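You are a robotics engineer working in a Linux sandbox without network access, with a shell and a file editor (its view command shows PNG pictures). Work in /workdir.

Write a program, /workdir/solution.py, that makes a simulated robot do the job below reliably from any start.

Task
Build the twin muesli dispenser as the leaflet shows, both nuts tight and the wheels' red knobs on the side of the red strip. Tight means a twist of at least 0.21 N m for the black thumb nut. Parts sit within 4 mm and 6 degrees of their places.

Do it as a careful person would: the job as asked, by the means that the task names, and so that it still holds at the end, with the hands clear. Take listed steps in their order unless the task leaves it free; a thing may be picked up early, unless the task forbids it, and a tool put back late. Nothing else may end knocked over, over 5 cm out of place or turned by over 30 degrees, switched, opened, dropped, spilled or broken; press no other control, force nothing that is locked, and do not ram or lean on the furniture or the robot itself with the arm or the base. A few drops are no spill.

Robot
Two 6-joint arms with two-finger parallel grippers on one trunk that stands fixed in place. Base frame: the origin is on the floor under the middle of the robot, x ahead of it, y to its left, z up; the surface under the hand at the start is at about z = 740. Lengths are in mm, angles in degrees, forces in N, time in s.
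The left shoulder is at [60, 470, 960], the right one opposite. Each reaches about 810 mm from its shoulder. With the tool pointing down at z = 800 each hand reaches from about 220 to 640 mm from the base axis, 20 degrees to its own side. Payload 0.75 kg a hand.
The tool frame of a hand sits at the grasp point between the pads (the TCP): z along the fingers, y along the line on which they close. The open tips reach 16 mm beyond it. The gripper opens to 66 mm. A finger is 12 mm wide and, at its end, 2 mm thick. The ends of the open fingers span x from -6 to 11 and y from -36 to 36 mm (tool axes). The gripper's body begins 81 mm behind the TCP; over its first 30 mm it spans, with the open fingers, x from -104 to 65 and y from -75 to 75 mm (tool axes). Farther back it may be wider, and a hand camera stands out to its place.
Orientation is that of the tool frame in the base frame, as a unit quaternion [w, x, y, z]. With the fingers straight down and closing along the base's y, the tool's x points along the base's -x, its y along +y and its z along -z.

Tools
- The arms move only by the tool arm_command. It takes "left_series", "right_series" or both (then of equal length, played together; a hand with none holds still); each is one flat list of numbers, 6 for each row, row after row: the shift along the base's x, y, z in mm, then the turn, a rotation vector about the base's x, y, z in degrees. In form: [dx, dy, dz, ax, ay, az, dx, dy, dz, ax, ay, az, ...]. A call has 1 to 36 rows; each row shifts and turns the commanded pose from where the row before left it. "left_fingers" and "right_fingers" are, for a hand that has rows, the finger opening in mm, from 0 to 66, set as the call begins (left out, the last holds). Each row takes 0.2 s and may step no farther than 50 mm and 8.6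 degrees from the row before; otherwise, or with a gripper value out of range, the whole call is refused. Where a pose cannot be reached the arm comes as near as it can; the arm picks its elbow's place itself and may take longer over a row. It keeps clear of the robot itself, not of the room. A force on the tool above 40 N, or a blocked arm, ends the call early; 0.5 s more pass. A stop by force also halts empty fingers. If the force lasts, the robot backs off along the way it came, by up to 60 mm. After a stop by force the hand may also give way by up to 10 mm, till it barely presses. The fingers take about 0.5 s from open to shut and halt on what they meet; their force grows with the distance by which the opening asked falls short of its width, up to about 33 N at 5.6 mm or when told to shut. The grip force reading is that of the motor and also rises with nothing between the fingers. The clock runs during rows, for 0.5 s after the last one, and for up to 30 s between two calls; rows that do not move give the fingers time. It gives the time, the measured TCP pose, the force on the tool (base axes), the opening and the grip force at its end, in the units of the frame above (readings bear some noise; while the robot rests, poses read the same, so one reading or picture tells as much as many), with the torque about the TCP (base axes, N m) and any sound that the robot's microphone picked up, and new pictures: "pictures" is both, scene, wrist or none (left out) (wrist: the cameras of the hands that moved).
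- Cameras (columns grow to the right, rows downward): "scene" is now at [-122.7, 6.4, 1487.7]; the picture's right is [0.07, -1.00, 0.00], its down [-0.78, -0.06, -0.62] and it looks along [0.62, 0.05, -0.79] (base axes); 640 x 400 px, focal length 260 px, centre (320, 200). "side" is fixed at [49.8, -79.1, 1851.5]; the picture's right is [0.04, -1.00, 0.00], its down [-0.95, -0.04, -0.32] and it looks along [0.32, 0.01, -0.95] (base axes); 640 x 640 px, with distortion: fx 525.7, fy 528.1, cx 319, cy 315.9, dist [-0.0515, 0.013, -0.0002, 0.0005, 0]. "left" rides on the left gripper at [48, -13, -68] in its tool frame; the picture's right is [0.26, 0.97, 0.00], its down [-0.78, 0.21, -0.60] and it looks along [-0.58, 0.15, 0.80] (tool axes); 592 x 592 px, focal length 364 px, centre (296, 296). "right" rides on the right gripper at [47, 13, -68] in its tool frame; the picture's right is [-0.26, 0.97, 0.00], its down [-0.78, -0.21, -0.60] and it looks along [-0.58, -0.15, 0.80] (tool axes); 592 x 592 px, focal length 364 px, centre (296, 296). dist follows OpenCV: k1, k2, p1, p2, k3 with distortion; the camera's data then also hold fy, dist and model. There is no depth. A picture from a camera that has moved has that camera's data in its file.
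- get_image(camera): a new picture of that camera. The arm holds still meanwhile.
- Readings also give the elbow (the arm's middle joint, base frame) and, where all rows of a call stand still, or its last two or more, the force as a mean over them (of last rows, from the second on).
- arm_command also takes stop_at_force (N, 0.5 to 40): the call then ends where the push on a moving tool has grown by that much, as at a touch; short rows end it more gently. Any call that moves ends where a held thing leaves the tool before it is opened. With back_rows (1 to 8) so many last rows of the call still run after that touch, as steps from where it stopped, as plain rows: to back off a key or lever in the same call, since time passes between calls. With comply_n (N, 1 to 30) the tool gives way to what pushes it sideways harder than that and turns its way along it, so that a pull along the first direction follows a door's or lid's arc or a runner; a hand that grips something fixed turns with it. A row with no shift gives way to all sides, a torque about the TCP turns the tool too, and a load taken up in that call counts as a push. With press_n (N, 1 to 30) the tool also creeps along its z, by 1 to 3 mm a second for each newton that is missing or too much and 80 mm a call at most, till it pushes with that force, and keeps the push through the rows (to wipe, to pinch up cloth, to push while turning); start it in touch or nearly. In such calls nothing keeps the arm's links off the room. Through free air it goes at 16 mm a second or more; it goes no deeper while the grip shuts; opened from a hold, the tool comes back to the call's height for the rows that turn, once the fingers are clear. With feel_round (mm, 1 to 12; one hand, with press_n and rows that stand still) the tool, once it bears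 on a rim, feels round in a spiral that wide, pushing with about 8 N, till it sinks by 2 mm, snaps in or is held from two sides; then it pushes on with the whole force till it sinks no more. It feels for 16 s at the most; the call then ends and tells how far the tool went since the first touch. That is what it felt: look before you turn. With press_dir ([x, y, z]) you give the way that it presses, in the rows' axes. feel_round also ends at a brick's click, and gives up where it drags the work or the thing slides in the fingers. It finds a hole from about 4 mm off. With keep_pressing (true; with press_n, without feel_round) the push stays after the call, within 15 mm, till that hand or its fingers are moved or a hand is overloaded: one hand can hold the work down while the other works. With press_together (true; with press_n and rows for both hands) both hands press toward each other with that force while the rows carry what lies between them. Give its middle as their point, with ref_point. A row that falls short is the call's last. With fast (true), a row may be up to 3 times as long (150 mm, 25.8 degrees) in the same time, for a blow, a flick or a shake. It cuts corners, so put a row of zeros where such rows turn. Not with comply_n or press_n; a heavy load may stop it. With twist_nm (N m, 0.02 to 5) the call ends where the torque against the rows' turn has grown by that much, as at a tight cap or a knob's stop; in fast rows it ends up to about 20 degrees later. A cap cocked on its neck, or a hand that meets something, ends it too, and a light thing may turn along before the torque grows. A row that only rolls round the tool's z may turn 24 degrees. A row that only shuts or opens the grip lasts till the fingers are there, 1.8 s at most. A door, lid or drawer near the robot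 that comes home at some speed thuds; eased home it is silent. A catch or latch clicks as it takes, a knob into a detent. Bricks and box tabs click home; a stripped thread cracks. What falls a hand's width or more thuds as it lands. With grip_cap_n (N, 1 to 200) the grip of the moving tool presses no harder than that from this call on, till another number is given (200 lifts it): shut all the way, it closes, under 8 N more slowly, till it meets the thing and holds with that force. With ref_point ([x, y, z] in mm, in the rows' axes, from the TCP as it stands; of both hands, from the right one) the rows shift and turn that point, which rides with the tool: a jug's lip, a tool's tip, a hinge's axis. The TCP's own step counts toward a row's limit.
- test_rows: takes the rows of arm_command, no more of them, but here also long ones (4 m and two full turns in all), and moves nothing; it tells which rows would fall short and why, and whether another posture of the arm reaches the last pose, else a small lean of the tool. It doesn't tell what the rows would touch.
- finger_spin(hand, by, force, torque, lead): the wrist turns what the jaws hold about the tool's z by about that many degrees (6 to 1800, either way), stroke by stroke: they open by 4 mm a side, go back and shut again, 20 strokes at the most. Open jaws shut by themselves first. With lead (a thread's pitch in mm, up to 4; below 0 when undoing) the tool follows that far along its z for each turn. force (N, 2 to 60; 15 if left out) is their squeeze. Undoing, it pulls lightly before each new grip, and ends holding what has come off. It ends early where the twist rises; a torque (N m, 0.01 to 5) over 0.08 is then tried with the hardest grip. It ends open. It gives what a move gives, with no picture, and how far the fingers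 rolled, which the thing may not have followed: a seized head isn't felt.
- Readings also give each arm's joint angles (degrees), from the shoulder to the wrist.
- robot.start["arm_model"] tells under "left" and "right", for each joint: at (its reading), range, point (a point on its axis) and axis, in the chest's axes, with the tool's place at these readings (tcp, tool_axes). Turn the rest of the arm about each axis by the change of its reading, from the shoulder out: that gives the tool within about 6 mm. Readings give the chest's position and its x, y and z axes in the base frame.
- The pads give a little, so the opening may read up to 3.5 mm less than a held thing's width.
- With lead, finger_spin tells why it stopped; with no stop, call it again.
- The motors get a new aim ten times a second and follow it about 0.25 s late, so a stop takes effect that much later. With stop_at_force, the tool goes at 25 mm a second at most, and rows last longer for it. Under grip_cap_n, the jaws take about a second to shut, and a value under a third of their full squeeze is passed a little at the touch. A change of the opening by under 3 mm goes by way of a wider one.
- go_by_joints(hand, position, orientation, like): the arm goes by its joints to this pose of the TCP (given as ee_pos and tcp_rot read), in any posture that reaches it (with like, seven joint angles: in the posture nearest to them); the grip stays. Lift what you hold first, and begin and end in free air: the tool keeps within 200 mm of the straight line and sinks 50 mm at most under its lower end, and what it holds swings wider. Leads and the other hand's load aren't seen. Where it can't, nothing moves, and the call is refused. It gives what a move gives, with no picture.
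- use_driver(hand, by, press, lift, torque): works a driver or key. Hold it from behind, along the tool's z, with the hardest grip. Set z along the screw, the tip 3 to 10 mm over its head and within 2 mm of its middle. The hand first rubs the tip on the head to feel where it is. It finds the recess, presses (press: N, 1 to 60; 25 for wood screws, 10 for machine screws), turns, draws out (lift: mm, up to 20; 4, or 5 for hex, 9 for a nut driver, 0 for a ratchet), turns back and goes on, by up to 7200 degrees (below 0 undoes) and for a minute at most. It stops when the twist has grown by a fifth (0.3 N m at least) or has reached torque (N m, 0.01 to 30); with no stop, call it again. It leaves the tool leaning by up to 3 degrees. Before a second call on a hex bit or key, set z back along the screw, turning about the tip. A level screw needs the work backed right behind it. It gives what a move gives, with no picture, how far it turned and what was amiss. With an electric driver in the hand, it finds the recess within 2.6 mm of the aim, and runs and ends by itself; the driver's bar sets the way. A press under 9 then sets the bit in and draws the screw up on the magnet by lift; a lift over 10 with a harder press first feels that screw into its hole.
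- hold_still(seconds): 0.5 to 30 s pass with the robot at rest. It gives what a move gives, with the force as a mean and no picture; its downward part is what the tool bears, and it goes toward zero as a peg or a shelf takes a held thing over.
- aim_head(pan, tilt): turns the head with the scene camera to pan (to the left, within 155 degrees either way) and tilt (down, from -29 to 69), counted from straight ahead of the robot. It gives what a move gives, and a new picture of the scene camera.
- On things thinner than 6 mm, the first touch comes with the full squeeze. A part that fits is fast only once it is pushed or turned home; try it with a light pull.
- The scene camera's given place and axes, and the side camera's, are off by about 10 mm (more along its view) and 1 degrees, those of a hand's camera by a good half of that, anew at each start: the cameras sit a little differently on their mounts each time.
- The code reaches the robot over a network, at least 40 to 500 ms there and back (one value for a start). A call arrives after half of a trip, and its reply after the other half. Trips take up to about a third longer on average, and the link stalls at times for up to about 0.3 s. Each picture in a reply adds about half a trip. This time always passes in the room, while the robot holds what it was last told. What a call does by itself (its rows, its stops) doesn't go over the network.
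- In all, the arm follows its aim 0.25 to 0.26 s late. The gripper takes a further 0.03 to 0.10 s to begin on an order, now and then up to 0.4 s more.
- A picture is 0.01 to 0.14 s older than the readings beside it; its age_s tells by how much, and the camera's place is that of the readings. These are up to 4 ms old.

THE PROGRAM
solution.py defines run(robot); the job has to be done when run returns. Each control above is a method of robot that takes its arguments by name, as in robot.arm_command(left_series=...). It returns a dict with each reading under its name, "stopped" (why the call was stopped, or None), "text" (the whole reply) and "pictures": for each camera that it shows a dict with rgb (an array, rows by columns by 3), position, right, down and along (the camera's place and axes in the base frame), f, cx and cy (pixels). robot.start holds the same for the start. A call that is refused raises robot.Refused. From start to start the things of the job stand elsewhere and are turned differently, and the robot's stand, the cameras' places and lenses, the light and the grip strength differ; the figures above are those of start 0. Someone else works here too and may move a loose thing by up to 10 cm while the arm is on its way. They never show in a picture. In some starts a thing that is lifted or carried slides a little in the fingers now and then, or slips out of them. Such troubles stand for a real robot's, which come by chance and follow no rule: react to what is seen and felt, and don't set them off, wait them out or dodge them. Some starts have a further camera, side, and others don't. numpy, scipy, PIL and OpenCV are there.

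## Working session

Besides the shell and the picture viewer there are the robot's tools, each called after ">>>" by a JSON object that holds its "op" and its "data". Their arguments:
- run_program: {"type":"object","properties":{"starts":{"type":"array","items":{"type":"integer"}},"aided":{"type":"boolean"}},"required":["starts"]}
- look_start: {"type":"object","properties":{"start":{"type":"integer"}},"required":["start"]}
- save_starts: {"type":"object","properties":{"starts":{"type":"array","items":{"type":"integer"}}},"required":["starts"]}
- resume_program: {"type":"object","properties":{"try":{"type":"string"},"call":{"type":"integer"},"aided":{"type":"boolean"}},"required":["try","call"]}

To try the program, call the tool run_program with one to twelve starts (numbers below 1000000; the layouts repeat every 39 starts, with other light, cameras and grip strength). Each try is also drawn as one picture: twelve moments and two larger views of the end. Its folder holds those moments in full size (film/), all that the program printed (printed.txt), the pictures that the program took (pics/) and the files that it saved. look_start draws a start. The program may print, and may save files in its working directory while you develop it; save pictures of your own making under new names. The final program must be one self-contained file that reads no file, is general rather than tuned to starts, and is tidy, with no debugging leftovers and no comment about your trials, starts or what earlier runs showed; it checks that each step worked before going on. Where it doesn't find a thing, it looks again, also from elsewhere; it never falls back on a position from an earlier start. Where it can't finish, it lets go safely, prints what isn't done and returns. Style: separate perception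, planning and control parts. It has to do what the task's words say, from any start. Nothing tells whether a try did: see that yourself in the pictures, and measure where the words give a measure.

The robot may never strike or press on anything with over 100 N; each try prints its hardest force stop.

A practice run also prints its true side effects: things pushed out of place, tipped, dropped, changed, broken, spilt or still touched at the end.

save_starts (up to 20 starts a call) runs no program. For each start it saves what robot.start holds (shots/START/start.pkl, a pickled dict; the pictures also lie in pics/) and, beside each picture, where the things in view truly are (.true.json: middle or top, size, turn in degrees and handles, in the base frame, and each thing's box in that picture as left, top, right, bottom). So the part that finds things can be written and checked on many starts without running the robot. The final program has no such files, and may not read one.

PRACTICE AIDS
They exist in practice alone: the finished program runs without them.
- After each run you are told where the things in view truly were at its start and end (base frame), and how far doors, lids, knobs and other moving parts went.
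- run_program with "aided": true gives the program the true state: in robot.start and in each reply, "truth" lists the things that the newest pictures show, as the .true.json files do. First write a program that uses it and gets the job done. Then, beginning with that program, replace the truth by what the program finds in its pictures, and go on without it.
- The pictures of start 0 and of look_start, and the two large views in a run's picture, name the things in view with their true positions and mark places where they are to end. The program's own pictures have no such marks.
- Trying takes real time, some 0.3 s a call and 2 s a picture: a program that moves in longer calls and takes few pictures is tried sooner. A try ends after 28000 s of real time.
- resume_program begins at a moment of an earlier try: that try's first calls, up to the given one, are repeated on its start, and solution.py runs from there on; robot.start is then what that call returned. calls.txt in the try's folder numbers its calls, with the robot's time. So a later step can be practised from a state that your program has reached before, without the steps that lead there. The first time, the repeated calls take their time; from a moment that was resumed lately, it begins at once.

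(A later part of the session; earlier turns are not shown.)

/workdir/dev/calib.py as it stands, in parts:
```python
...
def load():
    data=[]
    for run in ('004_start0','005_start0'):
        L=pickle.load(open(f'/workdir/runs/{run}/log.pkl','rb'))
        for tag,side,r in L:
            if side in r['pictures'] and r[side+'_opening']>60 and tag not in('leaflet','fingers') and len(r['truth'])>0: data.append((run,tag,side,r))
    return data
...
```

```bash
cd /workdir && cat src/30_edges.py dev/build.py dev/parts_param.py
```

```text
# ---------------------------------------------------------------------------
# Perception: fitting the models' edges to a picture
# ---------------------------------------------------------------------------

# For each material: its lightness, blueness and redness, then how much each of them varies.
LOOKS = np.array([
    [0.0, 0.45, -0.25, 0.30, 0.08, 0.06],
    [0.25, 0.0, 0.0, 0.45, 0.10, 0.04],
    [-0.9, 0.05, 0.0, 0.25, 0.12, 0.06],
    [-0.4, -1.1, 1.1, 0.30, 0.20, 0.20],
    [-0.1, -0.75, 0.35, 0.35, 0.15, 0.08],
    [0.1, 0.05, 0.0, 0.70, 0.25, 0.12],
    [0.0, 0.25, -0.12, 0.40, 0.25, 0.15],
    [0.0, 0.15, -0.08, 0.50, 0.40, 0.30],
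])
CHANNEL_GAINS = np.array([1.0, 1.5, 1.0])


def colour_steps(steps, level):
    """Changes of lightness, blueness and redness from RGB changes about a mean colour."""
    relative = steps / (level + 12.0)
    r, g, b = relative[..., 0], relative[..., 1], relative[..., 2]
    return np.stack([steps.sum(-1) / (level.sum(-1) + 36.0), b - r, r - g], -1)


class View:
    """A picture and its lens. Poses given to its methods are in the camera's frame."""

    def __init__(self, picture):
        self.rgb = cv2.GaussianBlur(picture["rgb"].astype(np.float32), (0, 0), 0.6)
        self.focal = float(picture["f"])
        self.centre = np.array([picture["cx"], picture["cy"]]) - 0.5
        self.size = np.array(self.rgb.shape[1::-1])
        axes = np.array([picture["right"], picture["down"], picture["along"]], float).T
        self.stated = pose(picture["position"], Rotation.from_matrix(axes).as_matrix())
        self.hidden = np.zeros(self.rgb.shape[:2], np.uint8)
        self._responses = {}

    def project(self, points):
        return self.centre + self.focal * points[..., :2] / np.maximum(points[..., 2:], 1.0)

    def rays(self, pixels):
        return unit(np.c_[(pixels - self.centre) / self.focal, np.ones(len(pixels))])

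    def shows(self, pixels, border=3):
        inside = np.all((pixels >= border) & (pixels <= self.size - 1 - border), -1)
        columns, rows = np.moveaxis(np.clip(np.rint(pixels), 0, self.size - 1).astype(int), -1, 0)
        return inside & (self.hidden[rows, columns] == 0)

    def colours(self, pixels):
        grid = pixels.astype(np.float32)
        return cv2.remap(self.rgb, grid[..., 0], grid[..., 1], cv2.INTER_LINEAR, borderMode=cv2.BORDER_REPLICATE)

    def silhouette(self, shape, placement, grow=0):
        mask = np.zeros_like(self.hidden)
        for solid in shape.solids:
            corners = carry(placement, solid)
            if corners[:, 2].max() > 5:
                outline = cv2.convexHull(np.clip(self.project(corners) * 8, -1e5, 1e5).astype(np.int32))
                cv2.fillConvexPoly(mask, outline, 1, shift=3)
        return cv2.dilate(mask, disc(grow)) if grow else mask

    def responses(self, slack):
        """For eight directions, how well an edge across that direction shows within the slack of each pixel."""
        if slack not in self._responses:
            level = cv2.blur(self.rgb, (7, 7))
            gx, gy = (colour_steps(cv2.Sobel(self.rgb, cv2.CV_32F, dx, 1 - dx) / 8, level) * CHANNEL_GAINS
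                      for dx in (1, 0))
            xx, xy, yy = ((a * b).sum(-1).astype(np.float32) for a, b in ((gx, gx), (gx, gy), (gy, gy)))
            energy = xx + yy + 1e-9
            strength = energy / (energy + 0.035 ** 2) * (self.hidden == 0)
            maps = []
            for angle in np.arange(8) * np.pi / 8:
                c, s = math.cos(angle), math.sin(angle)
                along = (c * c * xx + 2 * c * s * xy + s * s * yy) / energy
                sharp = (strength * along ** 6).astype(np.float32)
                soft = cv2.GaussianBlur(cv2.dilate(sharp, disc(slack)), (0, 0), 0.5 + 0.7 * slack)
                maps.append(soft - 0.6 * cv2.blur(soft, (31, 31)))
            self._responses[slack] = np.array(maps)
        return self._responses[slack]


def disc(radius):
    return cv2.getStructuringElement(cv2.MORPH_ELLIPSE, (2 * radius + 1, 2 * radius + 1))


def cast_rays(rays, bodies, margin=0.0):
    """Distance and material of what each of the camera's rays meets first among (shape, pose) pairs."""
    depth, material = np.full(len(rays), np.inf), np.full(len(rays), UNKNOWN)
    for shape, placement in bodies:
        found, kind = shape.cast(inverse(placement)[:3, 3], rays @ placement[:3, :3], margin)
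        nearer = found < depth
        depth[nearer], material[nearer] = found[nearer], kind[nearer]
    return depth, material


def image_normals(view, points, tangents):
    along = unit(view.project(points + 0.1 * tangents) - view.project(points))
    return np.c_[-along[:, 1], along[:, 0]]


class Outline:
    """The edges of one thing that should show in a view, and the picture's edges near them."""

    def __init__(self, view, shape, placement, others=(), behind=UNKNOWN, gap=3.0):
        self.view = view
        points, tangents = shape.edges(inverse(placement)[:3, 3])
        seen, directions = carry(placement, points), tangents @ placement[:3, :3].T
        pixels = view.project(seen)
        length = np.linalg.norm(view.project(seen + shape.spacing * directions) - pixels, axis=1)
        share = np.minimum(length / gap, 1.0)
        keep = np.diff(np.r_[0, np.floor(np.cumsum(share) + 1e-6)]) > 0
        keep = np.nonzero(keep & (seen[:, 2] > 15) & view.shows(pixels))[0]
        distance = np.linalg.norm(seen[keep], axis=1)
        rays = seen[keep] / distance[:, None]
        free = cast_rays(rays, [(shape, placement)], -0.25)[0] > distance - 1.0
        free &= cast_rays(rays, others, 0.5)[0] > distance - 4.0
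        keep = keep[free]
        self.points, self.tangents = points[keep], tangents[keep]
        normals = image_normals(view, seen[keep], directions[keep])
        sides = np.vstack([pixels[keep] - 2 * normals, pixels[keep] + 2 * normals])
        materials = cast_rays(view.rays(sides), [(shape, placement), *others])[1].reshape(2, -1)
        before, after = LOOKS[np.where(materials == UNKNOWN, behind, materials)]
        self.expected = np.clip((after[:, :3] - before[:, :3]) / np.hypot(after[:, 3:], before[:, 3:]), -2, 2) / 2
        self.weights = np.where((materials[0] == materials[1]) & (materials[0] != UNKNOWN), 0.6, 1.0)

    def __len__(self):
        return len(self.points)

    def match(self, placements, slack):
        """How well the edges lie on the picture's at each of many poses."""
        seen = np.einsum("kij,nj->kni", placements[:, :3, :3], self.points) + placements[:, None, :3, 3]
        middle = placements[len(placements) // 2]
        normals = image_normals(self.view, carry(middle, self.points), self.tangents @ middle[:3, :3].T)
        bins = np.rint(np.arctan2(normals[:, 1], normals[:, 0]) * 8 / np.pi).astype(int) % 8
        pixels = np.clip(np.rint(self.view.project(seen)), 0, self.view.size - 1).astype(int)
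        return self.view.responses(slack)[bins, pixels[..., 1], pixels[..., 0]] @ self.weights / self.weights.sum()

    def search(self, placement, reach):
        """Collects the best few picture edges across each model edge, within the reach in pixels."""
        seen = carry(placement, self.points)
        self.origins = self.view.project(seen)
        self.normals = image_normals(self.view, seen, self.tangents @ placement[:3, :3].T)
        offsets = np.arange(-reach - 2, reach + 3.0)
        line = self.origins[:, None] + offsets[:, None] * self.normals[:, None]
        sideways = (self.normals[:, ::-1] * (1, -1))[:, None]
        profile = sum(self.view.colours(line + k * sideways) for k in (-1.2, 0, 1.2)) / 3
        raw = (profile[:, 2:] - profile[:, :-2]) / 2
        steps = colour_steps(raw, cv2.blur(profile, (7, 1))[:, 1:-1]) * CHANNEL_GAINS
        size = np.linalg.norm(steps, axis=-1)
        against = (np.maximum(-steps * self.expected[:, None], 0) * np.abs(steps)).sum(-1) / (size ** 2 + 1e-9)
        slope = np.sqrt((raw ** 2).sum(-1) + 2 * (raw[..., 2] - raw[..., 0]) ** 2)
        left, top, right = slope[:, :-2], slope[:, 1:-1], slope[:, 2:]
        quality = (size ** 2 / (size ** 2 + 0.03 ** 2) * (1 - against) ** 3)[:, 1:-1]
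        quality *= (top > left) & (top >= right) & self.view.shows(line[:, 2:-2], 1)
        places = offsets[2:-2] + np.clip(0.5 * (left - right) / np.minimum(left - 2 * top + right, -1e-6), -0.5, 0.5)
        best = np.argsort(-quality, axis=1)[:, :5]
        self.offsets, self.quality = np.take_along_axis(places, best, 1), np.take_along_axis(quality, best, 1)

    def misfit(self, placement, spread):
        """Each edge's distance to its likeliest picture edge, a weight, and the distance's slope by the pose."""
        seen = carry(placement, self.points)
        moved = ((self.view.project(seen) - self.origins) * self.normals).sum(1)
        gaps = self.offsets - moved[:, None]
        likely = self.quality * np.exp(-0.5 * (gaps / spread) ** 2)
        rows, pick = np.arange(len(gaps)), likely.argmax(1)
        z = seen[:, 2:]
        slope = np.c_[self.normals, -(self.normals * seen[:, :2] / z).sum(1)] * self.view.focal / z
        jacobian = np.c_[slope, np.radians(np.cross(seen - placement[:3, 3], slope))]
        return gaps[rows, pick], likely[rows, pick] * self.weights, jacobian

    def support(self, placement):
        """The share of the edges that lie on an edge of the picture."""
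        return self.misfit(placement, 1.2)[1].sum() / self.weights.sum()


import glob,sys
open(sys.argv[1] if len(sys.argv)>1 else '/workdir/dev/lib.py','w').write(''.join(open(f).read() for f in sorted(glob.glob('/workdir/src/*.py'))).rstrip()+'\n')
# parametric parts, for measuring
P0=dict(b_h=12,b_l=155,b_w=55,b_rod=135,b_rr=4,b_top=122,b_ring=46,b_ri=25,b_ro=29,b_rh=4,b_sl=100,b_sw=14,b_y=0.5,b_ringy=0,b_rody=0,b_sh=0.5,b_z=2,b_s0=-55.5,b_tip=3,b_tz=120.5,
 y_l=153,y_w=29,y_h=10,y_rod=135,y_rr=5.5,y_sq=46,y_s=21,y_s2=21,
 c_r0=23.5,c_r1=28,c_h=42,c_w=2,c_f=2.5,
 p_r=12,p_b=5,p_h=80,
 n_r=14.5,n_z=3,n_h=17,n_b=4,n_r0=9,
 k_s=28,k_i=25,k_z=12,k_h=74,k_sp=20,k_sl=4.5,k_sz=38,k_lw=9.5,k_lz=66,k_f=15,k_hole=17,
 w_a=3.5,w_z=18.2,w_k=16,w_k0=-44,w_k1=-24,w_p=21,w_p0=-10,w_p1=34,w_e=44,
 h_sp=24,h_z=8,h_fl=29,h_fz=11,h_r0=27,h_cz=28,h_r=39,h_rr=41,h_rz=101,h_h=108,h_ri=38,h_in=21,h_c=24.5,
 l_p=36,l_z=8,l_r=42,l_t=12,l_k=10,l_h=32)
def make(P):
    globals().update(P); S={}
    pm=lambda a:(-a,a)
    s=Shape(4.0); F=pose((0,b_y,0))
    ys=(b_y-b_w,b_y+b_w)
    s.block(pm(b_l),ys,(b_z,b_h),STEEL); s.rectangle(pm(b_l),ys,b_h); s.rectangle(pm(b_l),ys,b_z)
    st=(b_s0,-55.5+b_sw)
    s.block(pm(b_sl),st,(b_z,b_h+b_sh),RED);s.path([(-b_sl,b_s0,b_h),(-b_sl,b_s0,b_z),(b_sl,b_s0,b_z),(b_sl,b_s0,b_h)]); s.rectangle(pm(b_sl),st,b_h+b_sh)
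    for g in (-1,1):
        f=pose((g*b_rod,b_y+b_rody,0)); s.drum((b_rr,b_rr),(b_h,b_tz),STEEL,frame=f); s.circle(b_tip,b_top,f)
        f=pose((g*b_ring,b_y+b_ringy,0)); s.drum((b_ro,b_ro),(b_h,b_h+b_rh),BLACK,bore=(b_ri,b_ri),frame=f,outline=False)
        for r in (b_ri,b_ro):
            for z in (b_h,b_h+b_rh): s.circle(r,z,f)
    S['base']=s.finish()
    s=Shape(3.5)
    for ys in ((-y_w,-y_s2),(y_s2,y_w)): s.block(pm(y_l),ys,(0,y_h),WOOD)
    for xs in ((-y_l,-y_sq-y_s),pm(y_sq-y_s),(y_sq+y_s,y_l)): s.block(xs,pm(y_w),(0,y_h),WOOD)
    for z in (0,y_h):
        s.rectangle(pm(y_l),pm(y_w),z)
        for g in (-1,1): s.rectangle((g*y_sq-y_s,g*y_sq+y_s),pm(y_s2),z)
    for g in (-1,1): s.circle(y_rr,y_h,pose((g*y_rod,0,0)))
    S['yoke']=s.finish()
    s=Shape(); s.drum((c_r0,c_r1),(0,c_h),WHITE,bore=(c_r0-c_w,c_r1-c_w)); s.drum((c_r0-1,c_r0-1),(0,c_f),WHITE,outline=False)
    s.circle(c_r0,0);s.circle(c_r1,c_h);s.circle(c_r1-c_w,c_h);S['cup']=s.finish()
    s=Shape(); s.drum((p_r,p_r),(0,p_h),BLACK); s.circle(p_r,0);s.circle(p_r,p_h);s.circle(p_b,p_h);S['pillar']=s.finish()
    s=Shape(2); s.drum((n_r,n_r),(n_z,n_h),BLACK);s.drum((n_r0,n_r0),(0,n_z),BLACK,outline=False); s.circle(n_r,n_z);s.circle(n_r,n_h);s.circle(n_b,n_h);S['nut']=s.finish()
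    s=Shape()
    for g in (-1,1):
        s.block((g*k_i,g*k_s),pm(k_s),(k_z,k_h),WHITE)
        s.block(pm(k_s),(g*k_i,g*k_s),(k_z,k_sz),WHITE)
        s.block((g*k_hole,g*k_s),pm(k_s),(k_z,k_f),WHITE); s.block(pm(k_s),(g*k_hole,g*k_s),(k_z,k_f),WHITE)
        s.block((g*k_hole,g*k_sp),pm(k_sp),(0,k_z),STEEL); s.block(pm(k_sp),(g*k_hole,g*k_sp),(0,k_z),STEEL)
        for h in (-1,1):
            s.solid([(h*x,g*y,z) for y in (k_i,k_s) for x,z in [(k_s,k_sz),(k_sl,k_sz),(k_sl,k_lz),(k_lw,k_h),(k_s,k_h)]],WHITE)
        for w in (k_i,k_s):
            s.path([(g*w,-w,k_h),(g*w,w,k_h)])
            s.path([(x,g*w,z) for x,z in [(-w,k_h),(-k_lw,k_h),(-k_sl,k_lz),(-k_sl,k_sz),(k_sl,k_sz),(k_sl,k_lz),(k_lw,k_h),(w,k_h)]])
    s.uprights(pm(k_s),pm(k_s),(k_z,k_h)); s.rectangle(pm(k_s),pm(k_s),k_z); s.rectangle(pm(k_hole),pm(k_hole),k_f); s.rectangle(pm(k_sp),pm(k_sp),0)
    S['chamber']=s.finish()
    s=Shape(); f=pose((0,0,w_z),about(0,-90))
    s.drum((w_k,w_k),(w_k0,w_k1),RED,frame=f); s.circle(w_k,w_k0,f); s.circle(w_k,w_k1,f)
    s.drum((w_a,w_a),(w_k1,w_e),STEEL,frame=f); s.circle(w_a,w_e,f); s.drum((7,7),(w_p0,w_p1),WHITE,frame=f,outline=False)
    for a in range(0,360,60):
        g=f@pose(rotation=about(2,a)); s.block((0,w_p),(-1,1),(w_p0,w_p1),WHITE,g); s.path([(7,0,w_p0),(w_p,0,w_p0),(w_p,0,w_p1),(7,0,w_p1)],frame=g)
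    S['wheel']=s.finish()
    s=Shape(3)
    for g in (-1,1):
        s.block((g*h_in,g*h_sp),pm(h_sp),(0,h_z),BLACK); s.block(pm(h_sp),(g*h_in,g*h_sp),(0,h_z),BLACK)
        s.block((g*h_in,g*h_fl),pm(h_fl),(h_z,h_fz),BLACK); s.block(pm(h_fl),(g*h_in,g*h_fl),(h_z,h_fz),BLACK)
    s.rectangle(pm(h_sp),pm(h_sp),0); s.rectangle(pm(h_fl),pm(h_fl),h_z); s.rectangle(pm(h_fl),pm(h_fl),h_fz); s.rectangle(pm(h_in),pm(h_in),0);s.circle(h_c,h_fz);pass
    s.drum((h_r0,h_r),(h_fz,h_cz),CLEAR,bore=(h_r0-2,h_r-2)); s.drum((h_r,h_r),(h_cz,h_h),CLEAR,bore=(h_r-2,h_r-2))
    s.circle(h_rr,h_h); s.circle(h_ri,h_h); s.circle(h_rr,h_rz)
    S['hopper']=s.finish()
    s=Shape(3); s.drum((l_p,l_p),(0,l_z),BLACK,outline=False); s.drum((l_r,l_r),(l_z,l_t),RED,outline=False); s.drum((l_k,l_k),(l_t,l_h),RED)
    s.circle(l_p,0);s.circle(l_r,l_z);s.circle(l_r,l_t);s.circle(l_k,l_h);s.circle(l_k,l_t)
    S['lid']=s.finish()
    return S
```

```bash
cd /workdir && cat ex/base.py dev/calib.py dev/errm.py dev/fing.py dev/fing2.py
```

```text
import numpy as np, pickle
from scipy.spatial.transform import Rotation as Rot
np.set_printoptions(linewidth=200,suppress=True,precision=2)
LOG=[]
def quat2R(q): return Rot.from_quat([q[1],q[2],q[3],q[0]]).as_matrix()
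def Rx(a): return Rot.from_euler('x',a,degrees=True).as_matrix()
def Rz(a): return Rot.from_euler('z',a,degrees=True).as_matrix()
def Ry(a): return Rot.from_euler('y',a,degrees=True).as_matrix()
DOWN=np.diag([-1.,1,-1])
UP=np.hypot(60,300); OFF=np.degrees(np.arctan2(60,300)); TL=199.7
def fk(q,s):
    p=np.array([60,-470*s,960.]); M=Rz(s*q[0])@Ry(q[1])
    e=p+M@[60,0,300]; M=M@Ry(q[2]); w=e+M@[0,0,300]
    M=M@Rz(s*q[3])@Ry(q[4])@Rz(s*q[5])
    return w+M@[0,0,TL],M
def ik(p,R,s):
    w=p-R[:,2]*TL-[60,-470*s,960]
    az=np.degrees(np.arctan2(w[1],w[0])); r=np.hypot(w[0],w[1]); d=np.hypot(r,w[2])
    c=(d*d-UP**2-300**2)/(2*UP*300)
    if c>0.995: return None
    b=np.arccos(c); a=np.arctan2(r,w[2])-np.arctan2(300*np.sin(b),UP+300*np.cos(b))
    q2=np.degrees(a)-OFF; q3=np.degrees(b)+OFF
    M=(Rz(az)@Ry(q2+q3)).T@R
    q5=np.degrees(np.arccos(M[2,2])); q4=np.degrees(np.arctan2(M[1,2],M[0,2])); q6=np.degrees(np.arctan2(M[2,1],-M[2,0]))
    q=np.array([s*az,q2,q3,s*q4,q5,s*q6])
    if q2>69 or abs(q4)>100 or q5>124 or abs(q6)>173: return None
    return q
class Arm:
    def __init__(s,robot,side):
        s.robot=robot;s.side=side;s.s=1 if side=='right' else -1;s.upd(robot.start);s.cp=s.p.copy();s.cR=s.R.copy()
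    def upd(s,r):
        s.p=np.array(r[s.side+'_ee_pos']);s.R=quat2R(r[s.side+'_tcp_rot']);s.r=r;s.q=np.delete(r[s.side+'_joint angles'],2)
    def az(s,p): return np.degrees(np.arctan2(p[1]+470*s.s,p[0]-60))
    def go(s,p,R,pic='none',tag='',joint=False,step=35,rest=1,fingers=None,**kw):
        p=np.array(p,float)
        q1=ik(p,R,s.s)
        if q1 is None: print('UNREACHABLE',tag,p); return
        d=p-s.cp; w=Rot.from_matrix(R@s.cR.T).as_rotvec(degrees=True)
        n=int(max(1,np.ceil(np.linalg.norm(d)/step),np.ceil(np.linalg.norm(w)/7)))
        if joint:
            q0=ik(s.cp,s.cR,s.s)
            while True:
                P=[fk(q0+(q1-q0)*k/n,s.s) for k in range(n+1)]
                rows=[np.r_[b[0]-a[0],Rot.from_matrix(b[1]@a[1].T).as_rotvec(degrees=True)] for a,b in zip(P,P[1:])]
                if max(np.linalg.norm(r[:3]) for r in rows)<45 and max(np.linalg.norm(r[3:]) for r in rows)<8.3: break
                n+=1
            rows=[r.tolist() for r in rows]
        else: rows=np.tile(np.r_[d,w]/n,(n,1)).tolist()
        rows+=[[0]*6]*rest
        if fingers is not None: kw[s.side+'_fingers']=fingers
        while rows:
            r=s.robot.arm_command(**{s.side+'_series':sum(rows[:36],[])},pictures=pic if len(rows)<=36 else 'none',**kw); rows=rows[36:]
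        s.cp=p;s.cR=R;s.upd(r)
        print(tag,s.side,'t',r['time'],'cmd',np.round(p,1),'err',np.round(s.p-p,1),np.round(Rot.from_matrix(s.R@R.T).as_rotvec(degrees=True),1),'F',r[s.side+'_wrist_force'],r['stopped'],'dq',s.q-q1,'open',r[s.side+'_opening'],r[s.side+'_finger_force'])
        r['qc']=q1
        LOG.append((tag,s.side,r))
        return r
def things(r):
    T={}
    for t in r['truth']: T.setdefault(t['name'],[]).append(t)
    return T
import pickle,sys,time
from lib import *
import parts_param as pp
pp.__dict__.update({k:v for k,v in globals().items() if not k.startswith('__')})
np.set_printoptions(linewidth=200,suppress=True,precision=2)
NAMES={'dispenser base':'base','wooden yoke':'yoke','portion cup':'cup','black pillar':'pillar','wheel chamber':'chamber','paddle wheel':'wheel','clear hopper':'hopper','hopper lid':'lid','black thumb nut':'nut'}
def draw(view,items,scale=1):
    im=cv2.resize(view.rgb[...,::-1].astype(np.uint8),None,fx=scale,fy=scale,interpolation=cv2.INTER_CUBIC)
    for o,T in items:
        if not len(o): continue
        uv=view.project(carry(T,o.points)); w=o.misfit(T,1.2)[1]/o.weights if hasattr(o,'offsets') else np.ones(len(uv))
        for p,k in zip(uv,w): cv2.circle(im,tuple(np.rint(((p+.5)*scale-.5)*4).astype(int)),3,(0,255,0) if k>.3 else (0,0,255),-1,cv2.LINE_AA,2)
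    return im
def fitcam(view,C,objs,S,spreads=(4,2.5,1.5),prior=None):
    for sp in spreads:
        rel=[(S[n],inverse(C)@T) for n,T in objs]
        outs=[Outline(view,s,T,rel[:i]+rel[i+1:]) for i,(s,T) in enumerate(rel)]
        for o,(s,T) in zip(outs,rel):
            if len(o)>5:o.search(T,int(sp*3))
        for it in range(5):
            H=np.diag([1/10**2]*3+[1/3**2]*3);b=np.zeros(6)
            for o,(n,T) in zip(outs,objs):
                if len(o)<=5: continue
                Tr=inverse(C)@T; r,w,J=o.misfit(Tr,sp)
                J=-np.c_[J[:,:3],J[:,3:]+np.radians(np.cross(Tr[:3,3],J[:,:3]))]
                H+=J.T@(J*w[:,None]);b+=J.T@(w*r)
            d=np.linalg.solve(H,b); C=C@pose(d[:3],turn(d[3:]))
    return C,outs,H
def coarse(view,C,objs,S):
    rel=[(S[n],inverse(C)@T) for n,T in objs]
    outs=[Outline(view,s,T,rel[:i]+rel[i+1:],gap=6) for i,(s,T) in enumerate(rel)]
    g=np.array(list(itertools.product(np.arange(-9,9.1,.6),np.arange(-9,9.1,.6),np.arange(-4,4.1,2))))
    cands=[]
    for dz in (-10,0,10):
        D=np.tile(np.eye(4),(len(g),1,1));D[:,:3,:3]=Rotation.from_rotvec(g,degrees=True).as_matrix();D[:,2,3]=dz
        sc=sum(o.match(D@T,3)*len(o) for o,(s,T) in zip(outs,rel) if len(o)>5)
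        cands.append(C@inverse(D[np.argmax(sc)]))
    return cands
def load():
    data=[]
    for run in ('004_start0','005_start0'):
        L=pickle.load(open(f'/workdir/runs/{run}/log.pkl','rb'))
        for tag,side,r in L:
            if side in r['pictures'] and r[side+'_opening']>60 and tag not in('leaflet','fingers') and len(r['truth'])>0: data.append((run,tag,side,r))
    return data
if __name__=='__main__':
    S=pp.make(pp.P0); data=load()
    masks={s:cv2.dilate((np.percentile([r['pictures'][s]['rgb'].mean(2) for _,_,sd,r in data if sd==s],80,axis=0)<60).astype(np.uint8),disc(5)) for s in('left','right')}
    out=[];ims=[]
    for k,(run,tag,side,r) in enumerate(data):
        v=View(r['pictures'][side]);v.hidden=masks[side]
        objs=[(NAMES[t['name']],pose((*t['centre'][:2],740),about(2,t['yaw']))) for t in r['truth'] if t['tilt']<3]
        t0=time.time();best=None
        try: cs=coarse(v,v.stated,objs,S)
        except Exception as e: print(k,e);continue
        for C in cs:
            C,outs,H=fitcam(v,C,objs,S,(8,5,3,2))
            items=[(o,inverse(C)@T) for o,(n,T) in zip(outs,objs) if len(o)>5]
            sup=sum(o.support(T)*len(o) for o,T in items)/sum(len(o) for o,T in items)
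            if best is None or sup>best[0]: best=(sup,C,items)
        sup,C,items=best
        print(k,tag,side,len(objs),round(sup,2),step_between(v.stated,C),round(time.time()-t0,1),flush=True)
        out.append(dict(k=k,C=C,objs=objs,sup=sup)); im=draw(v,items);cv2.putText(im,str(k),(5,585),0,.7,(0,255,255),2);cv2.imwrite(f'/workdir/tmp/f{k}.png',im)
    pickle.dump((out,masks),open('/workdir/tmp/cal0.pkl','wb'))
from calib import *
from scipy.optimize import least_squares
data=load();P,out,OB=pickle.load(open('/workdir/tmp/P.pkl','rb'))
def chain(q,s):
    T=pose((60,-470*s,960),about(2,s*q[0]));F=[(T[:3,3],T[:3,2]*s)]
    T=T@pose(rotation=about(1,q[1]));F.append((T[:3,3],T[:3,1]))
    T=T@pose((60,0,300),about(1,q[2]));F.append((T[:3,3],T[:3,1]))
    T=T@pose((0,0,300),about(2,s*q[3]));F.append((T[:3,3],T[:3,2]*s))
    T=T@pose(rotation=about(1,q[4]));F.append((T[:3,3],T[:3,1]))
    T=T@pose(rotation=about(2,s*q[5]));F.append((T[:3,3],T[:3,2]*s))
    return T@pose((0,0,199.7)),F
def jac(q,s):
    T,F=chain(q,s); return np.array([np.r_[np.radians(np.cross(a,T[:3,3]-p)),a] for p,a in F]).T
def grav(q,s):
    T,F=chain(q,s); e=F[2][0];w=F[3][0];sh=F[0][0]
    ms=[((sh+e)/2,.8,1),((e+w)/2,.7,2),((w+T[:3,3])/2,.8,5)]
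    return np.array([sum(a@np.cross(c-p,[0,0,-m*9.81])/1000 for c,m,k in ms if k>=j) for j,(p,a) in enumerate(F)])
for side in('left','right'):
    s=1 if side=='right' else -1
    D=[]
    for o in out:
        run,tag,sd,r=data[o['k']]
        if sd!=side or o['k']==9: continue
        v=View(r['pictures'][side]);q=np.delete(r[side+'_joint angles'],2)
        D.append((o['k'],q,v.stated,o['C'],r))
    M0=np.mean([inverse(chain(q,s)[0])@St for k,q,St,C,r in D],0);M0[:3,:3]=Rotation.from_matrix(M0[:3,:3]).as_matrix()
    print(side,M0[:3,3],turn_vector(M0[:3,:3]))
    def model(x,q,St,mode):
        Tt=St@inverse(M0); M=nudged(M0,x[:6]); J=jac(q,s)
        e=np.zeros(6)
        if 'o' in mode: e+=J@x[6:12]
        if 'g' in mode: e+=J@(x[12:18]*grav(q,s))
        if 'b' in mode: e+=x[18:24]
        if 't' in mode: e[3:]+=Tt[:3,:3]@x[24:27]
        if 'r' in mode: e[3:]+=(J@x[27:33])[3:]
        return nudged(Tt,e)@M
    for mode in ('o','og','b','ob','ogb','ogr','ogt','bt'):
        f=lambda x:np.r_[np.concatenate([step_between(model(x,q,St,mode),C)*[1,1,1,3,3,3] for k,q,St,C,r in D]),x*.02]
        R=least_squares(f,np.zeros(33),loss='soft_l1');res=R.fun[:-33].reshape(-1,6)/[1,1,1,3,3,3]
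        print(mode,'rms',res.std(0),'mount',R.x[:6],'off',R.x[6:12],'g',R.x[12:18],'b',R.x[18:24],R.x[24:])
        if mode=='og':
            for d,e in zip(D,res): print('   ',d[0],d[1],e)
from calib import *
from scipy.optimize import least_squares
from scipy.spatial import cKDTree
L=pickle.load(open('/workdir/runs/005_start0/log.pkl','rb'))
fp=[r for tag,side,r in L if tag=='fingers']
def M0(side):
    s=1 if side=='right' else -1
    al=unit([-.5765,-.153*s,.8027]); ri=unit([-.2565*s,.9665,0]); ri=unit(ri-al*(al@ri))
    return pose((47.7,12.6*s,-68.7 if s>0 else -67.5),np.array([ri,np.cross(al,ri),al]).T)
if __name__=='__main__':
    v=View(fp[0]['pictures']['right'])
    print([r['right_opening'] for r in fp])
    ops=[66.2,50.2,35.2,20.2]
    # picked corners: top tip, lower tip, cut-out apex for the -y and the +y finger
    pk={'top':[[(186,257),(456,191)],[(215,251),(420,200)],[(243,243),(387,208)],[(271,236),(354,215)]],
        'low':[[(202,287),(455,229)],[(229,280),(421,238)],[(256,273),(390,245)],[(283,267),(359,252)]],
        'apex':[[(172,322),(496,254)],[(204,315),(454,263)],[(236,308),(416,270)],[(269,301),(378,279)]]}
    def f(x):
        M=inverse(nudged(M0('right'),x[:6]));e=[]
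        for j,k in enumerate(pk):
            p=x[6+3*j:9+3*j]
            for o,pr in zip(ops,pk[k]):
                for g,uv in zip((-1,1),pr): e+=list(v.project(carry(M,[p[0],g*(p[1]+o/2),p[2]]))-uv)
        return np.r_[e,(x[[0,2,3,4]]-[.2,4.5,.68,-.6])*10]
    R=least_squares(f,np.r_[np.zeros(6),5,0,16,-5,0,16,0,0,0]);print(R.x,R.fun.std())
from fing import *
F=dict(x0=-.5,x1=8.6,z0=14.4,z1=15.4,y0=-.3,y1=0.1,xl=-18,yl=1.5,xu=15,yu=1,t=1.3,yo=13,xo=15)
def wedge(F):
    globals().update(F)
    s=Shape(1.5)
    lo=np.array([x0,y0,z0]);hi=np.array([x1,y1,z1]);ho=hi+[0,t,0]
    A=np.array([xl,yl,-45]);B=np.array([xu,yu,-15]);C=np.array([xo,yo,-15])
    s.solid([lo,hi,ho,lo+[0,t,0],A,A+[0,15,0],B,C],BLACK)
    def seg(a,b,n): s._add(a+(np.arange(n)[:,None]+.5)/n*(b-a),np.tile(unit(b-a),(n,1)))
    seg(lo,hi,9);seg(lo,A,40);seg(ho,C,25);seg(hi,ho,1)
    return s.finish()
def fpose(o,g): 
    T=np.eye(4);T[1,1]=g;T[1,3]=g*o/2;return T
imgs=[('s0','right',r['pictures']['right'],r['right_opening']) for r in fp[:4]+fp[5:]]
for s in range(0,29):
    d=pickle.load(open(f'/workdir/shots/{s}/start.pkl','rb'))
    for side in('left','right'): imgs.append((f's{s}',side,d['pictures'][side],d[side+'_opening']))
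keys=sorted({i[:2] for i in imgs}); X={k:np.zeros(6) for k in keys}; V=[View(i[2]) for i in imgs]
S=wedge(F)
g3=np.array(list(itertools.product(np.arange(-14,14.1,1),np.arange(-14,14.1,1),np.arange(-12,12.1,1.5))))
for i,v in zip(imgs,V):
    if i[0]=='s0' and i[1]=='right': X[i[:2]]=np.array([.2,-5.4,4.5,.67,-.6,.33]);continue
    M=inverse(M0(i[1]));sc=0
    for g in(-1,1):
        T=M@fpose(i[3],g);o=Outline(v,S,T); Ts=np.tile(T,(len(g3),1,1));Ts[:,:3,3]-=g3@M[:3,:3].T; sc=sc+o.match(Ts,2)
    X[i[:2]][:3]=g3[np.argmax(sc)];v._responses={}
names=list(F)
for sp in (4,3,3,2,2,1.5,1.5,1,1,1,1):
    S=wedge(F);dP=[(wedge({**F,n:F[n]+.01}).points-S.points)/.01 for n in names]
    N=len(names)+6*len(keys);H=np.eye(N)*.01;b=np.zeros(N);sup=[]
    for j,k in enumerate(keys):
        a=len(names)+6*j;W=np.array([1/25]*3+[1/.35]*3)*.2;H[a:a+6,a:a+6]+=np.diag(W);b[a:a+6]-=W*X[k]
    for n,(i,v) in enumerate(zip(imgs,V)):
        C=nudged(M0(i[1]),X[i[:2]]);a=len(names)+6*keys.index(i[:2]);items=[]
        for g in(-1,1):
            T=inverse(C)@fpose(i[3],g);o=Outline(v,S,T);o.search(T,int(3*sp)+1);r,w,J=o.misfit(T,sp);items.append((o,T));sup.append(o.support(T))
            idx=cKDTree(S.points).query(o.points)[1];gl=J[:,:3]@T[:3,:3]
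            A=np.c_[np.array([(d[idx]*gl).sum(1) for d in dP]).T,-J[:,:3]@C[:3,:3].T,-(J[:,3:]+np.radians(np.cross(T[:3,3],J[:,:3])))@C[:3,:3].T]
            ids=list(range(len(names)))+list(range(a,a+6));H[np.ix_(ids,ids)]+=A.T@(A*w[:,None]);b[ids]+=A.T@(w*r)
        if n<9: cv2.imwrite(f'/workdir/tmp/g{n}.png',draw(v,items))
    d=np.linalg.solve(H,b)
    for j,n in enumerate(names):F[n]+=d[j]
    for j,k in enumerate(keys):X[k]+=d[len(names)+6*j:][:6]
    print(sp,np.mean(sup),np.min(sup))
print({k:round(float(v),2) for k,v in F.items()})
for side in('left','right'):
    A=np.array([X[k] for k in keys if k[1]==side]);print(side,A.mean(0),A.std(0),np.abs(A).max(0),X[('s0',side)])
```

```bash
cd /workdir && export OMP_NUM_THREADS=1 && python -c "
import pickle
P,out,OB=pickle.load(open('tmp/P.pkl','rb'))
print({k:round(float(v),2) for k,v in P.items()})
"; cat tmp/mont.py tmp/zoom.py; cat shots/0/pics/000_scene.true.json | head -60; ls shots/0 shots/0/pics; ls runs/005_start0 runs/005_start0/pics | head -80
```

```text
{'b_h': 13.58, 'b_l': 154.34, 'b_w': 54.6, 'b_rod': 135.08, 'b_rr': 3.88, 'b_top': 122.0, 'b_ring': 50.01, 'b_ri': 24.98, 'b_ro': 28.86, 'b_rh': 5.25, 'b_sl': 99.97, 'b_sw': 14.28, 'b_y': 0.86, 'b_ringy': 0.0, 'b_rody': 0.0, 'b_sh': 1.14, 'b_z': 3.08, 'b_s0': -55.23, 'b_tip': 2.99, 'b_tz': 120.5, 'y_l': 152.78, 'y_w': 28.79, 'y_h': 10.0, 'y_rod': 134.88, 'y_rr': 4.7, 'y_sq': 49.99, 'y_s': 18.68, 'y_s2': 18.65, 'c_r0': 22.76, 'c_r1': 28.03, 'c_h': 42.0, 'c_w': 2.59, 'c_f': 2.5, 'p_r': 11.7, 'p_b': 4.29, 'p_h': 80.0, 'n_r': 14.72, 'n_z': 5.63, 'n_h': 17.0, 'n_b': 3.92, 'n_r0': 9.0, 'k_s': 27.9, 'k_i': 24.58, 'k_z': 12.35, 'k_h': 74.0, 'k_sp': 17.36, 'k_sl': 4.78, 'k_sz': 35.87, 'k_lw': 8.04, 'k_lz': 68.53, 'k_f': 14.85, 'k_hole': 14.69, 'w_a': 3.93, 'w_z':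 18.59, 'w_k': 14.51, 'w_k0': -43.65, 'w_k1': -25.93, 'w_p': 21.02, 'w_p0': -12.44, 'w_p1': 32.36, 'w_e': 43.74, 'h_sp': 23.33, 'h_z': 8.1, 'h_fl': 27.96, 'h_fz': 11.63, 'h_r0': 27.15, 'h_cz': 30.19, 'h_r': 40.98, 'h_rr': 41.12, 'h_rz': 101.03, 'h_h': 108.0, 'h_ri': 37.98, 'h_in': 21.04, 'h_c': 24.48, 'l_p': 34.5, 'l_z': 8.12, 'l_r': 41.64, 'l_t': 12.36, 'l_k': 10.4, 'l_h': 32.0}
import sys,cv2,numpy as np
out=sys.argv[1];cols=int(sys.argv[2]);fs=sys.argv[3:]
ims=[]
for f in fs:
    im=cv2.imread(f); 
    c=np.zeros((592,592,3),np.uint8)
    if im.shape[1]>592: im=cv2.resize(im,None,fx=592/im.shape[1],fy=592/im.shape[1],interpolation=cv2.INTER_AREA)
    c[:im.shape[0],:im.shape[1]]=im[:592]
    cv2.putText(c,f.split('/')[-1][:-4],(5,585),0,.6,(0,255,255),1);ims.append(c)
while len(ims)%cols: ims.append(ims[0]*0)
cv2.imwrite(out,np.vstack([np.hstack(ims[i:i+cols]) for i in range(0,len(ims),cols)]))
import sys,cv2,numpy as np
# out cols size  file:x:y:w ...
out=sys.argv[1];cols=int(sys.argv[2]);sz=int(sys.argv[3]);ims=[]
for a in sys.argv[4:]:
    f,x,y,w,*g=a.split(':');x,y,w=int(x),int(y),int(w)
    im=cv2.imread(f);im=cv2.copyMakeBorder(im,w,w,w,w,0)[y+w-w//2:y+w+w//2,x+w-w//2:x+w+w//2]
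    im=cv2.resize(im,(sz,sz),interpolation=cv2.INTER_CUBIC)
    if g: im=(255*np.clip(im/255*float(g[0]),0,1)**.7).astype(np.uint8)
    ims.append(im)
while len(ims)%cols: ims.append(ims[0]*0)
cv2.imwrite(out,np.vstack([np.hstack(ims[i:i+cols]) for i in range(0,len(ims),cols)]))
{"time_s": 0.0, "things": [{"name": "dispenser base", "centre": [411.0, -42.0, 801.0], "size": [310.0, 111.0, 122.0], "yaw": -87.0, "tilt": 0, "foot_top_z": [740.0, 862.0], "box": [298, 187, 390, 224]}, {"name": "wooden yoke", "centre": [271.0, -24.0, 745.0], "size": [306.0, 58.0, 10.0], "yaw": -89.0, "tilt": 0, "foot_top_z": [740.0, 750.0], "box": [288, 235, 386, 256]}, {"name": "portion cup", "centre": [283.0, 258.0, 761.0], "size": [56.0, 55.0, 42.0], "yaw": -58.0, "tilt": 0, "foot_top_z": [740.0, 782.0], "box": [239, 224, 258, 244]}, {"name": "black pillar", "centre": [576.0, -55.0, 780.0], "size": [24.0, 24.0, 80.0], "yaw": 95.0, "tilt": 0, "foot_top_z": [740.0, 820.0], "box": [344, 160, 351, 179]}, {"name": "wheel chamber", "centre": [370.0, 222.0, 777.0], "size": [56.0, 56.0, 74.0], "yaw": -176.0, "tilt": 0, "foot_top_z": [740.0, 814.0], "box": [253, 197, 275, 222]}, {"name": "paddle wheel", "centre": [560.0, 228.0, 758.0], "size": [42.0, 88.0, 36.0], "yaw": 3.0, "tilt": 0, "foot_top_z": [740.0, 776.0], "box": [262, 168, 285, 179]}, {"name": "clear hopper", "centre": [583.0, 366.0, 794.0], "size": [82.0, 82.0, 108.0], "yaw": 18.0, "tilt": 0, "foot_top_z": [740.0, 848.0], "box": [222, 143, 250, 176]}, {"name": "hopper lid", "centre": [302.0, 436.0, 756.0], "size": [84.0, 84.0, 32.0], "yaw": -79.0, "tilt": 0, "foot_top_z": [740.0, 772.0], "box": [185, 218, 211, 240]}, {"name": "portion cup", "centre": [305.0, -274.0, 761.0], "size": [56.0, 55.0, 42.0], "yaw": -65.0, "tilt": 0, "foot_top_z":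 [740.0, 782.0], "box": [407, 227, 427, 247]}, {"name": "black pillar", "centre": [461.0, -259.0, 780.0], "size": [24.0, 24.0, 80.0], "yaw": 14.0, "tilt": 0, "foot_top_z": [740.0, 820.0], "box": [400, 185, 413, 205]}, {"name": "wheel chamber", "centre": [541.0, -140.0, 777.0], "size": [56.0, 56.0, 74.0], "yaw": -73.0, "tilt": 0, "foot_top_z": [740.0, 814.0], "box": [360, 164, 382, 189]}, {"name": "paddle wheel", "centre": [333.0, -361.0, 758.0], "size": [42.0, 88.0, 36.0], "yaw": -107.0, "tilt": 0, "foot_top_z": [740.0, 776.0], "box": [435, 220, 449, 246]}, {"name": "clear hopper", "centre": [362.0, -461.0, 794.0], "size": [82.0, 82.0, 108.0], "yaw": -92.0, "tilt": 0, "foot_top_z": [740.0, 848.0], "box": [459, 199, 499, 236]}, {"name": "hopper lid", "centre": [495.0, -345.0, 756.0], "size": [84.0, 84.0, 32.0], "yaw": -170.0, "tilt": 0, "foot_top_z": [740.0, 772.0], "box": [415, 186, 439, 204]}, {"name": "black thumb nut", "centre": [568.0, 86.0, 748.0], "size": [30.0, 30.0, 17.0], "yaw": 131.0, "tilt": 0, "foot_top_z": [740.0, 757.0], "box": [306, 171, 314, 179]}, {"name": "black thumb nut", "centre": [591.0, -353.0, 748.0], "size": [30.0, 30.0, 17.0], "yaw": 163.0, "tilt": 0, "foot_top_z": [740.0, 757.0], "box": [420, 172, 429, 179]}]}shots/0:
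pics
start.pkl

shots/0/pics:
000_left.json
000_left.png
000_left.true.json
000_right.json
000_right.png
000_right.true.json
000_scene.json
000_scene.png
000_scene.true.json
000_side.json
000_side.png
000_side.true.json
runs/005_start0:
calls.txt
film
film.png
log.pkl
pics
printed.txt
solution.py

runs/005_start0/pics:
000_left.json
000_left.png
000_right.json
000_right.png
000_scene.json
000_scene.png
000_side.json
000_side.png
004_right.json
004_right.png
005_right.json
005_right.png
010_right.json
010_right.png
014_right.json
014_right.png
018_right.json
018_right.png
020_right.json
020_right.png
022_right.json
022_right.png
023_right.json
023_right.png
025_right.json
025_right.png
026_right.json
026_right.png
027_right.json
027_right.png
029_right.json
029_right.png
030_right.json
030_right.png
033_right.json
033_right.png
035_right.json
035_right.png
036_right.json
036_right.png
037_right.json
037_right.png
039_right.json
039_right.png
040_right.json
040_right.png
044_left.json
044_left.png
048_left.json
048_left.png
052_left.json
052_left.png
056_left.json
056_left.png
060_left.json
060_left.png
064_left.json
064_left.png
068_left.json
068_left.png
071_left.json
071_left.png
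074_left.json
074_left.png
075_left.json
075_left.png
076_left.json
076_left.png
078_left.json
078_left.png
```

View /workdir/start0/pics/000_side.png

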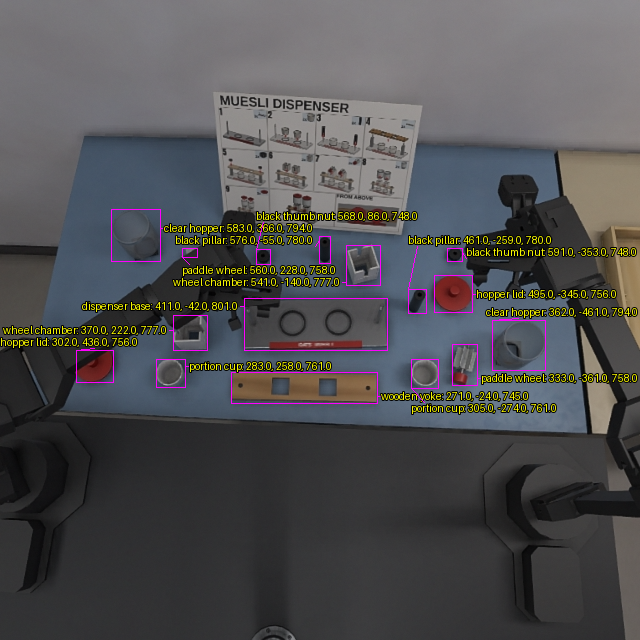

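View /workdir/start0/pics/000_scene.png

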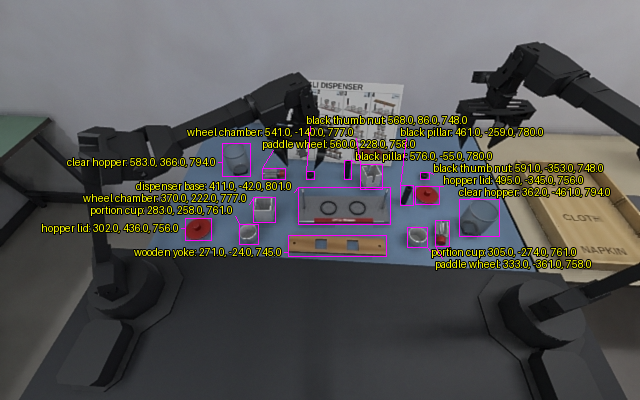

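```bash
cd /workdir && ls runs/004_start0/pics/*.png | head -60; python tmp/mont.py tmp/a.png 3 runs/005_start0/pics/004_right.png runs/005_start0/pics/005_right.png runs/005_start0/pics/020_right.png runs/005_start0/pics/029_right.png runs/005_start0/pics/036_right.png runs/005_start0/pics/064_left.png; cat runs/005_start0/calls.txt | head -20
```

```text
runs/004_start0/pics/000_left.png
runs/004_start0/pics/000_right.png
runs/004_start0/pics/000_scene.png
runs/004_start0/pics/000_side.png
runs/004_start0/pics/007_scene.png
runs/004_start0/pics/008_side.png
runs/004_start0/pics/010_left.png
runs/004_start0/pics/012_left.png
runs/004_start0/pics/013_left.png
runs/004_start0/pics/017_left.png
runs/004_start0/pics/019_left.png
runs/004_start0/pics/020_left.png
runs/004_start0/pics/024_left.png
runs/004_start0/pics/026_left.png
runs/004_start0/pics/027_left.png
runs/004_start0/pics/032_left.png
runs/004_start0/pics/036_left.png
runs/004_start0/pics/040_left.png
runs/004_start0/pics/044_left.png
runs/004_start0/pics/046_left.png
runs/004_start0/pics/048_left.png
runs/004_start0/pics/049_left.png
runs/004_start0/pics/050_left.png
runs/004_start0/pics/052_left.png
runs/004_start0/pics/053_left.png
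runs/004_start0/pics/057_right.png
runs/004_start0/pics/058_right.png
runs/004_start0/pics/060_right.png
runs/004_start0/pics/064_right.png
runs/004_start0/pics/065_right.png
runs/004_start0/pics/067_right.png
runs/004_start0/pics/071_right.png
runs/004_start0/pics/072_right.png
runs/004_start0/pics/073_right.png
runs/004_start0/pics/077_right.png
runs/004_start0/pics/081_right.png
runs/004_start0/pics/085_right.png
runs/004_start0/pics/088_right.png
1 2.1 s arm_command
2 5.5 s arm_command
3 9.3 s arm_command
4 11.1 s arm_command
5 14.1 s arm_command
6 16.6 s arm_command
7 18.6 s arm_command
8 20.8 s arm_command
9 23.4 s arm_command
10 25.5 s arm_command
11 27.9 s arm_command
12 30.1 s arm_command
13 32.3 s arm_command
14 34.7 s arm_command
15 37.2 s arm_command
16 39.7 s arm_command
17 43.7 s arm_command
18 45.7 s arm_command
19 48.2 s arm_command
20 52.3 s arm_command
```

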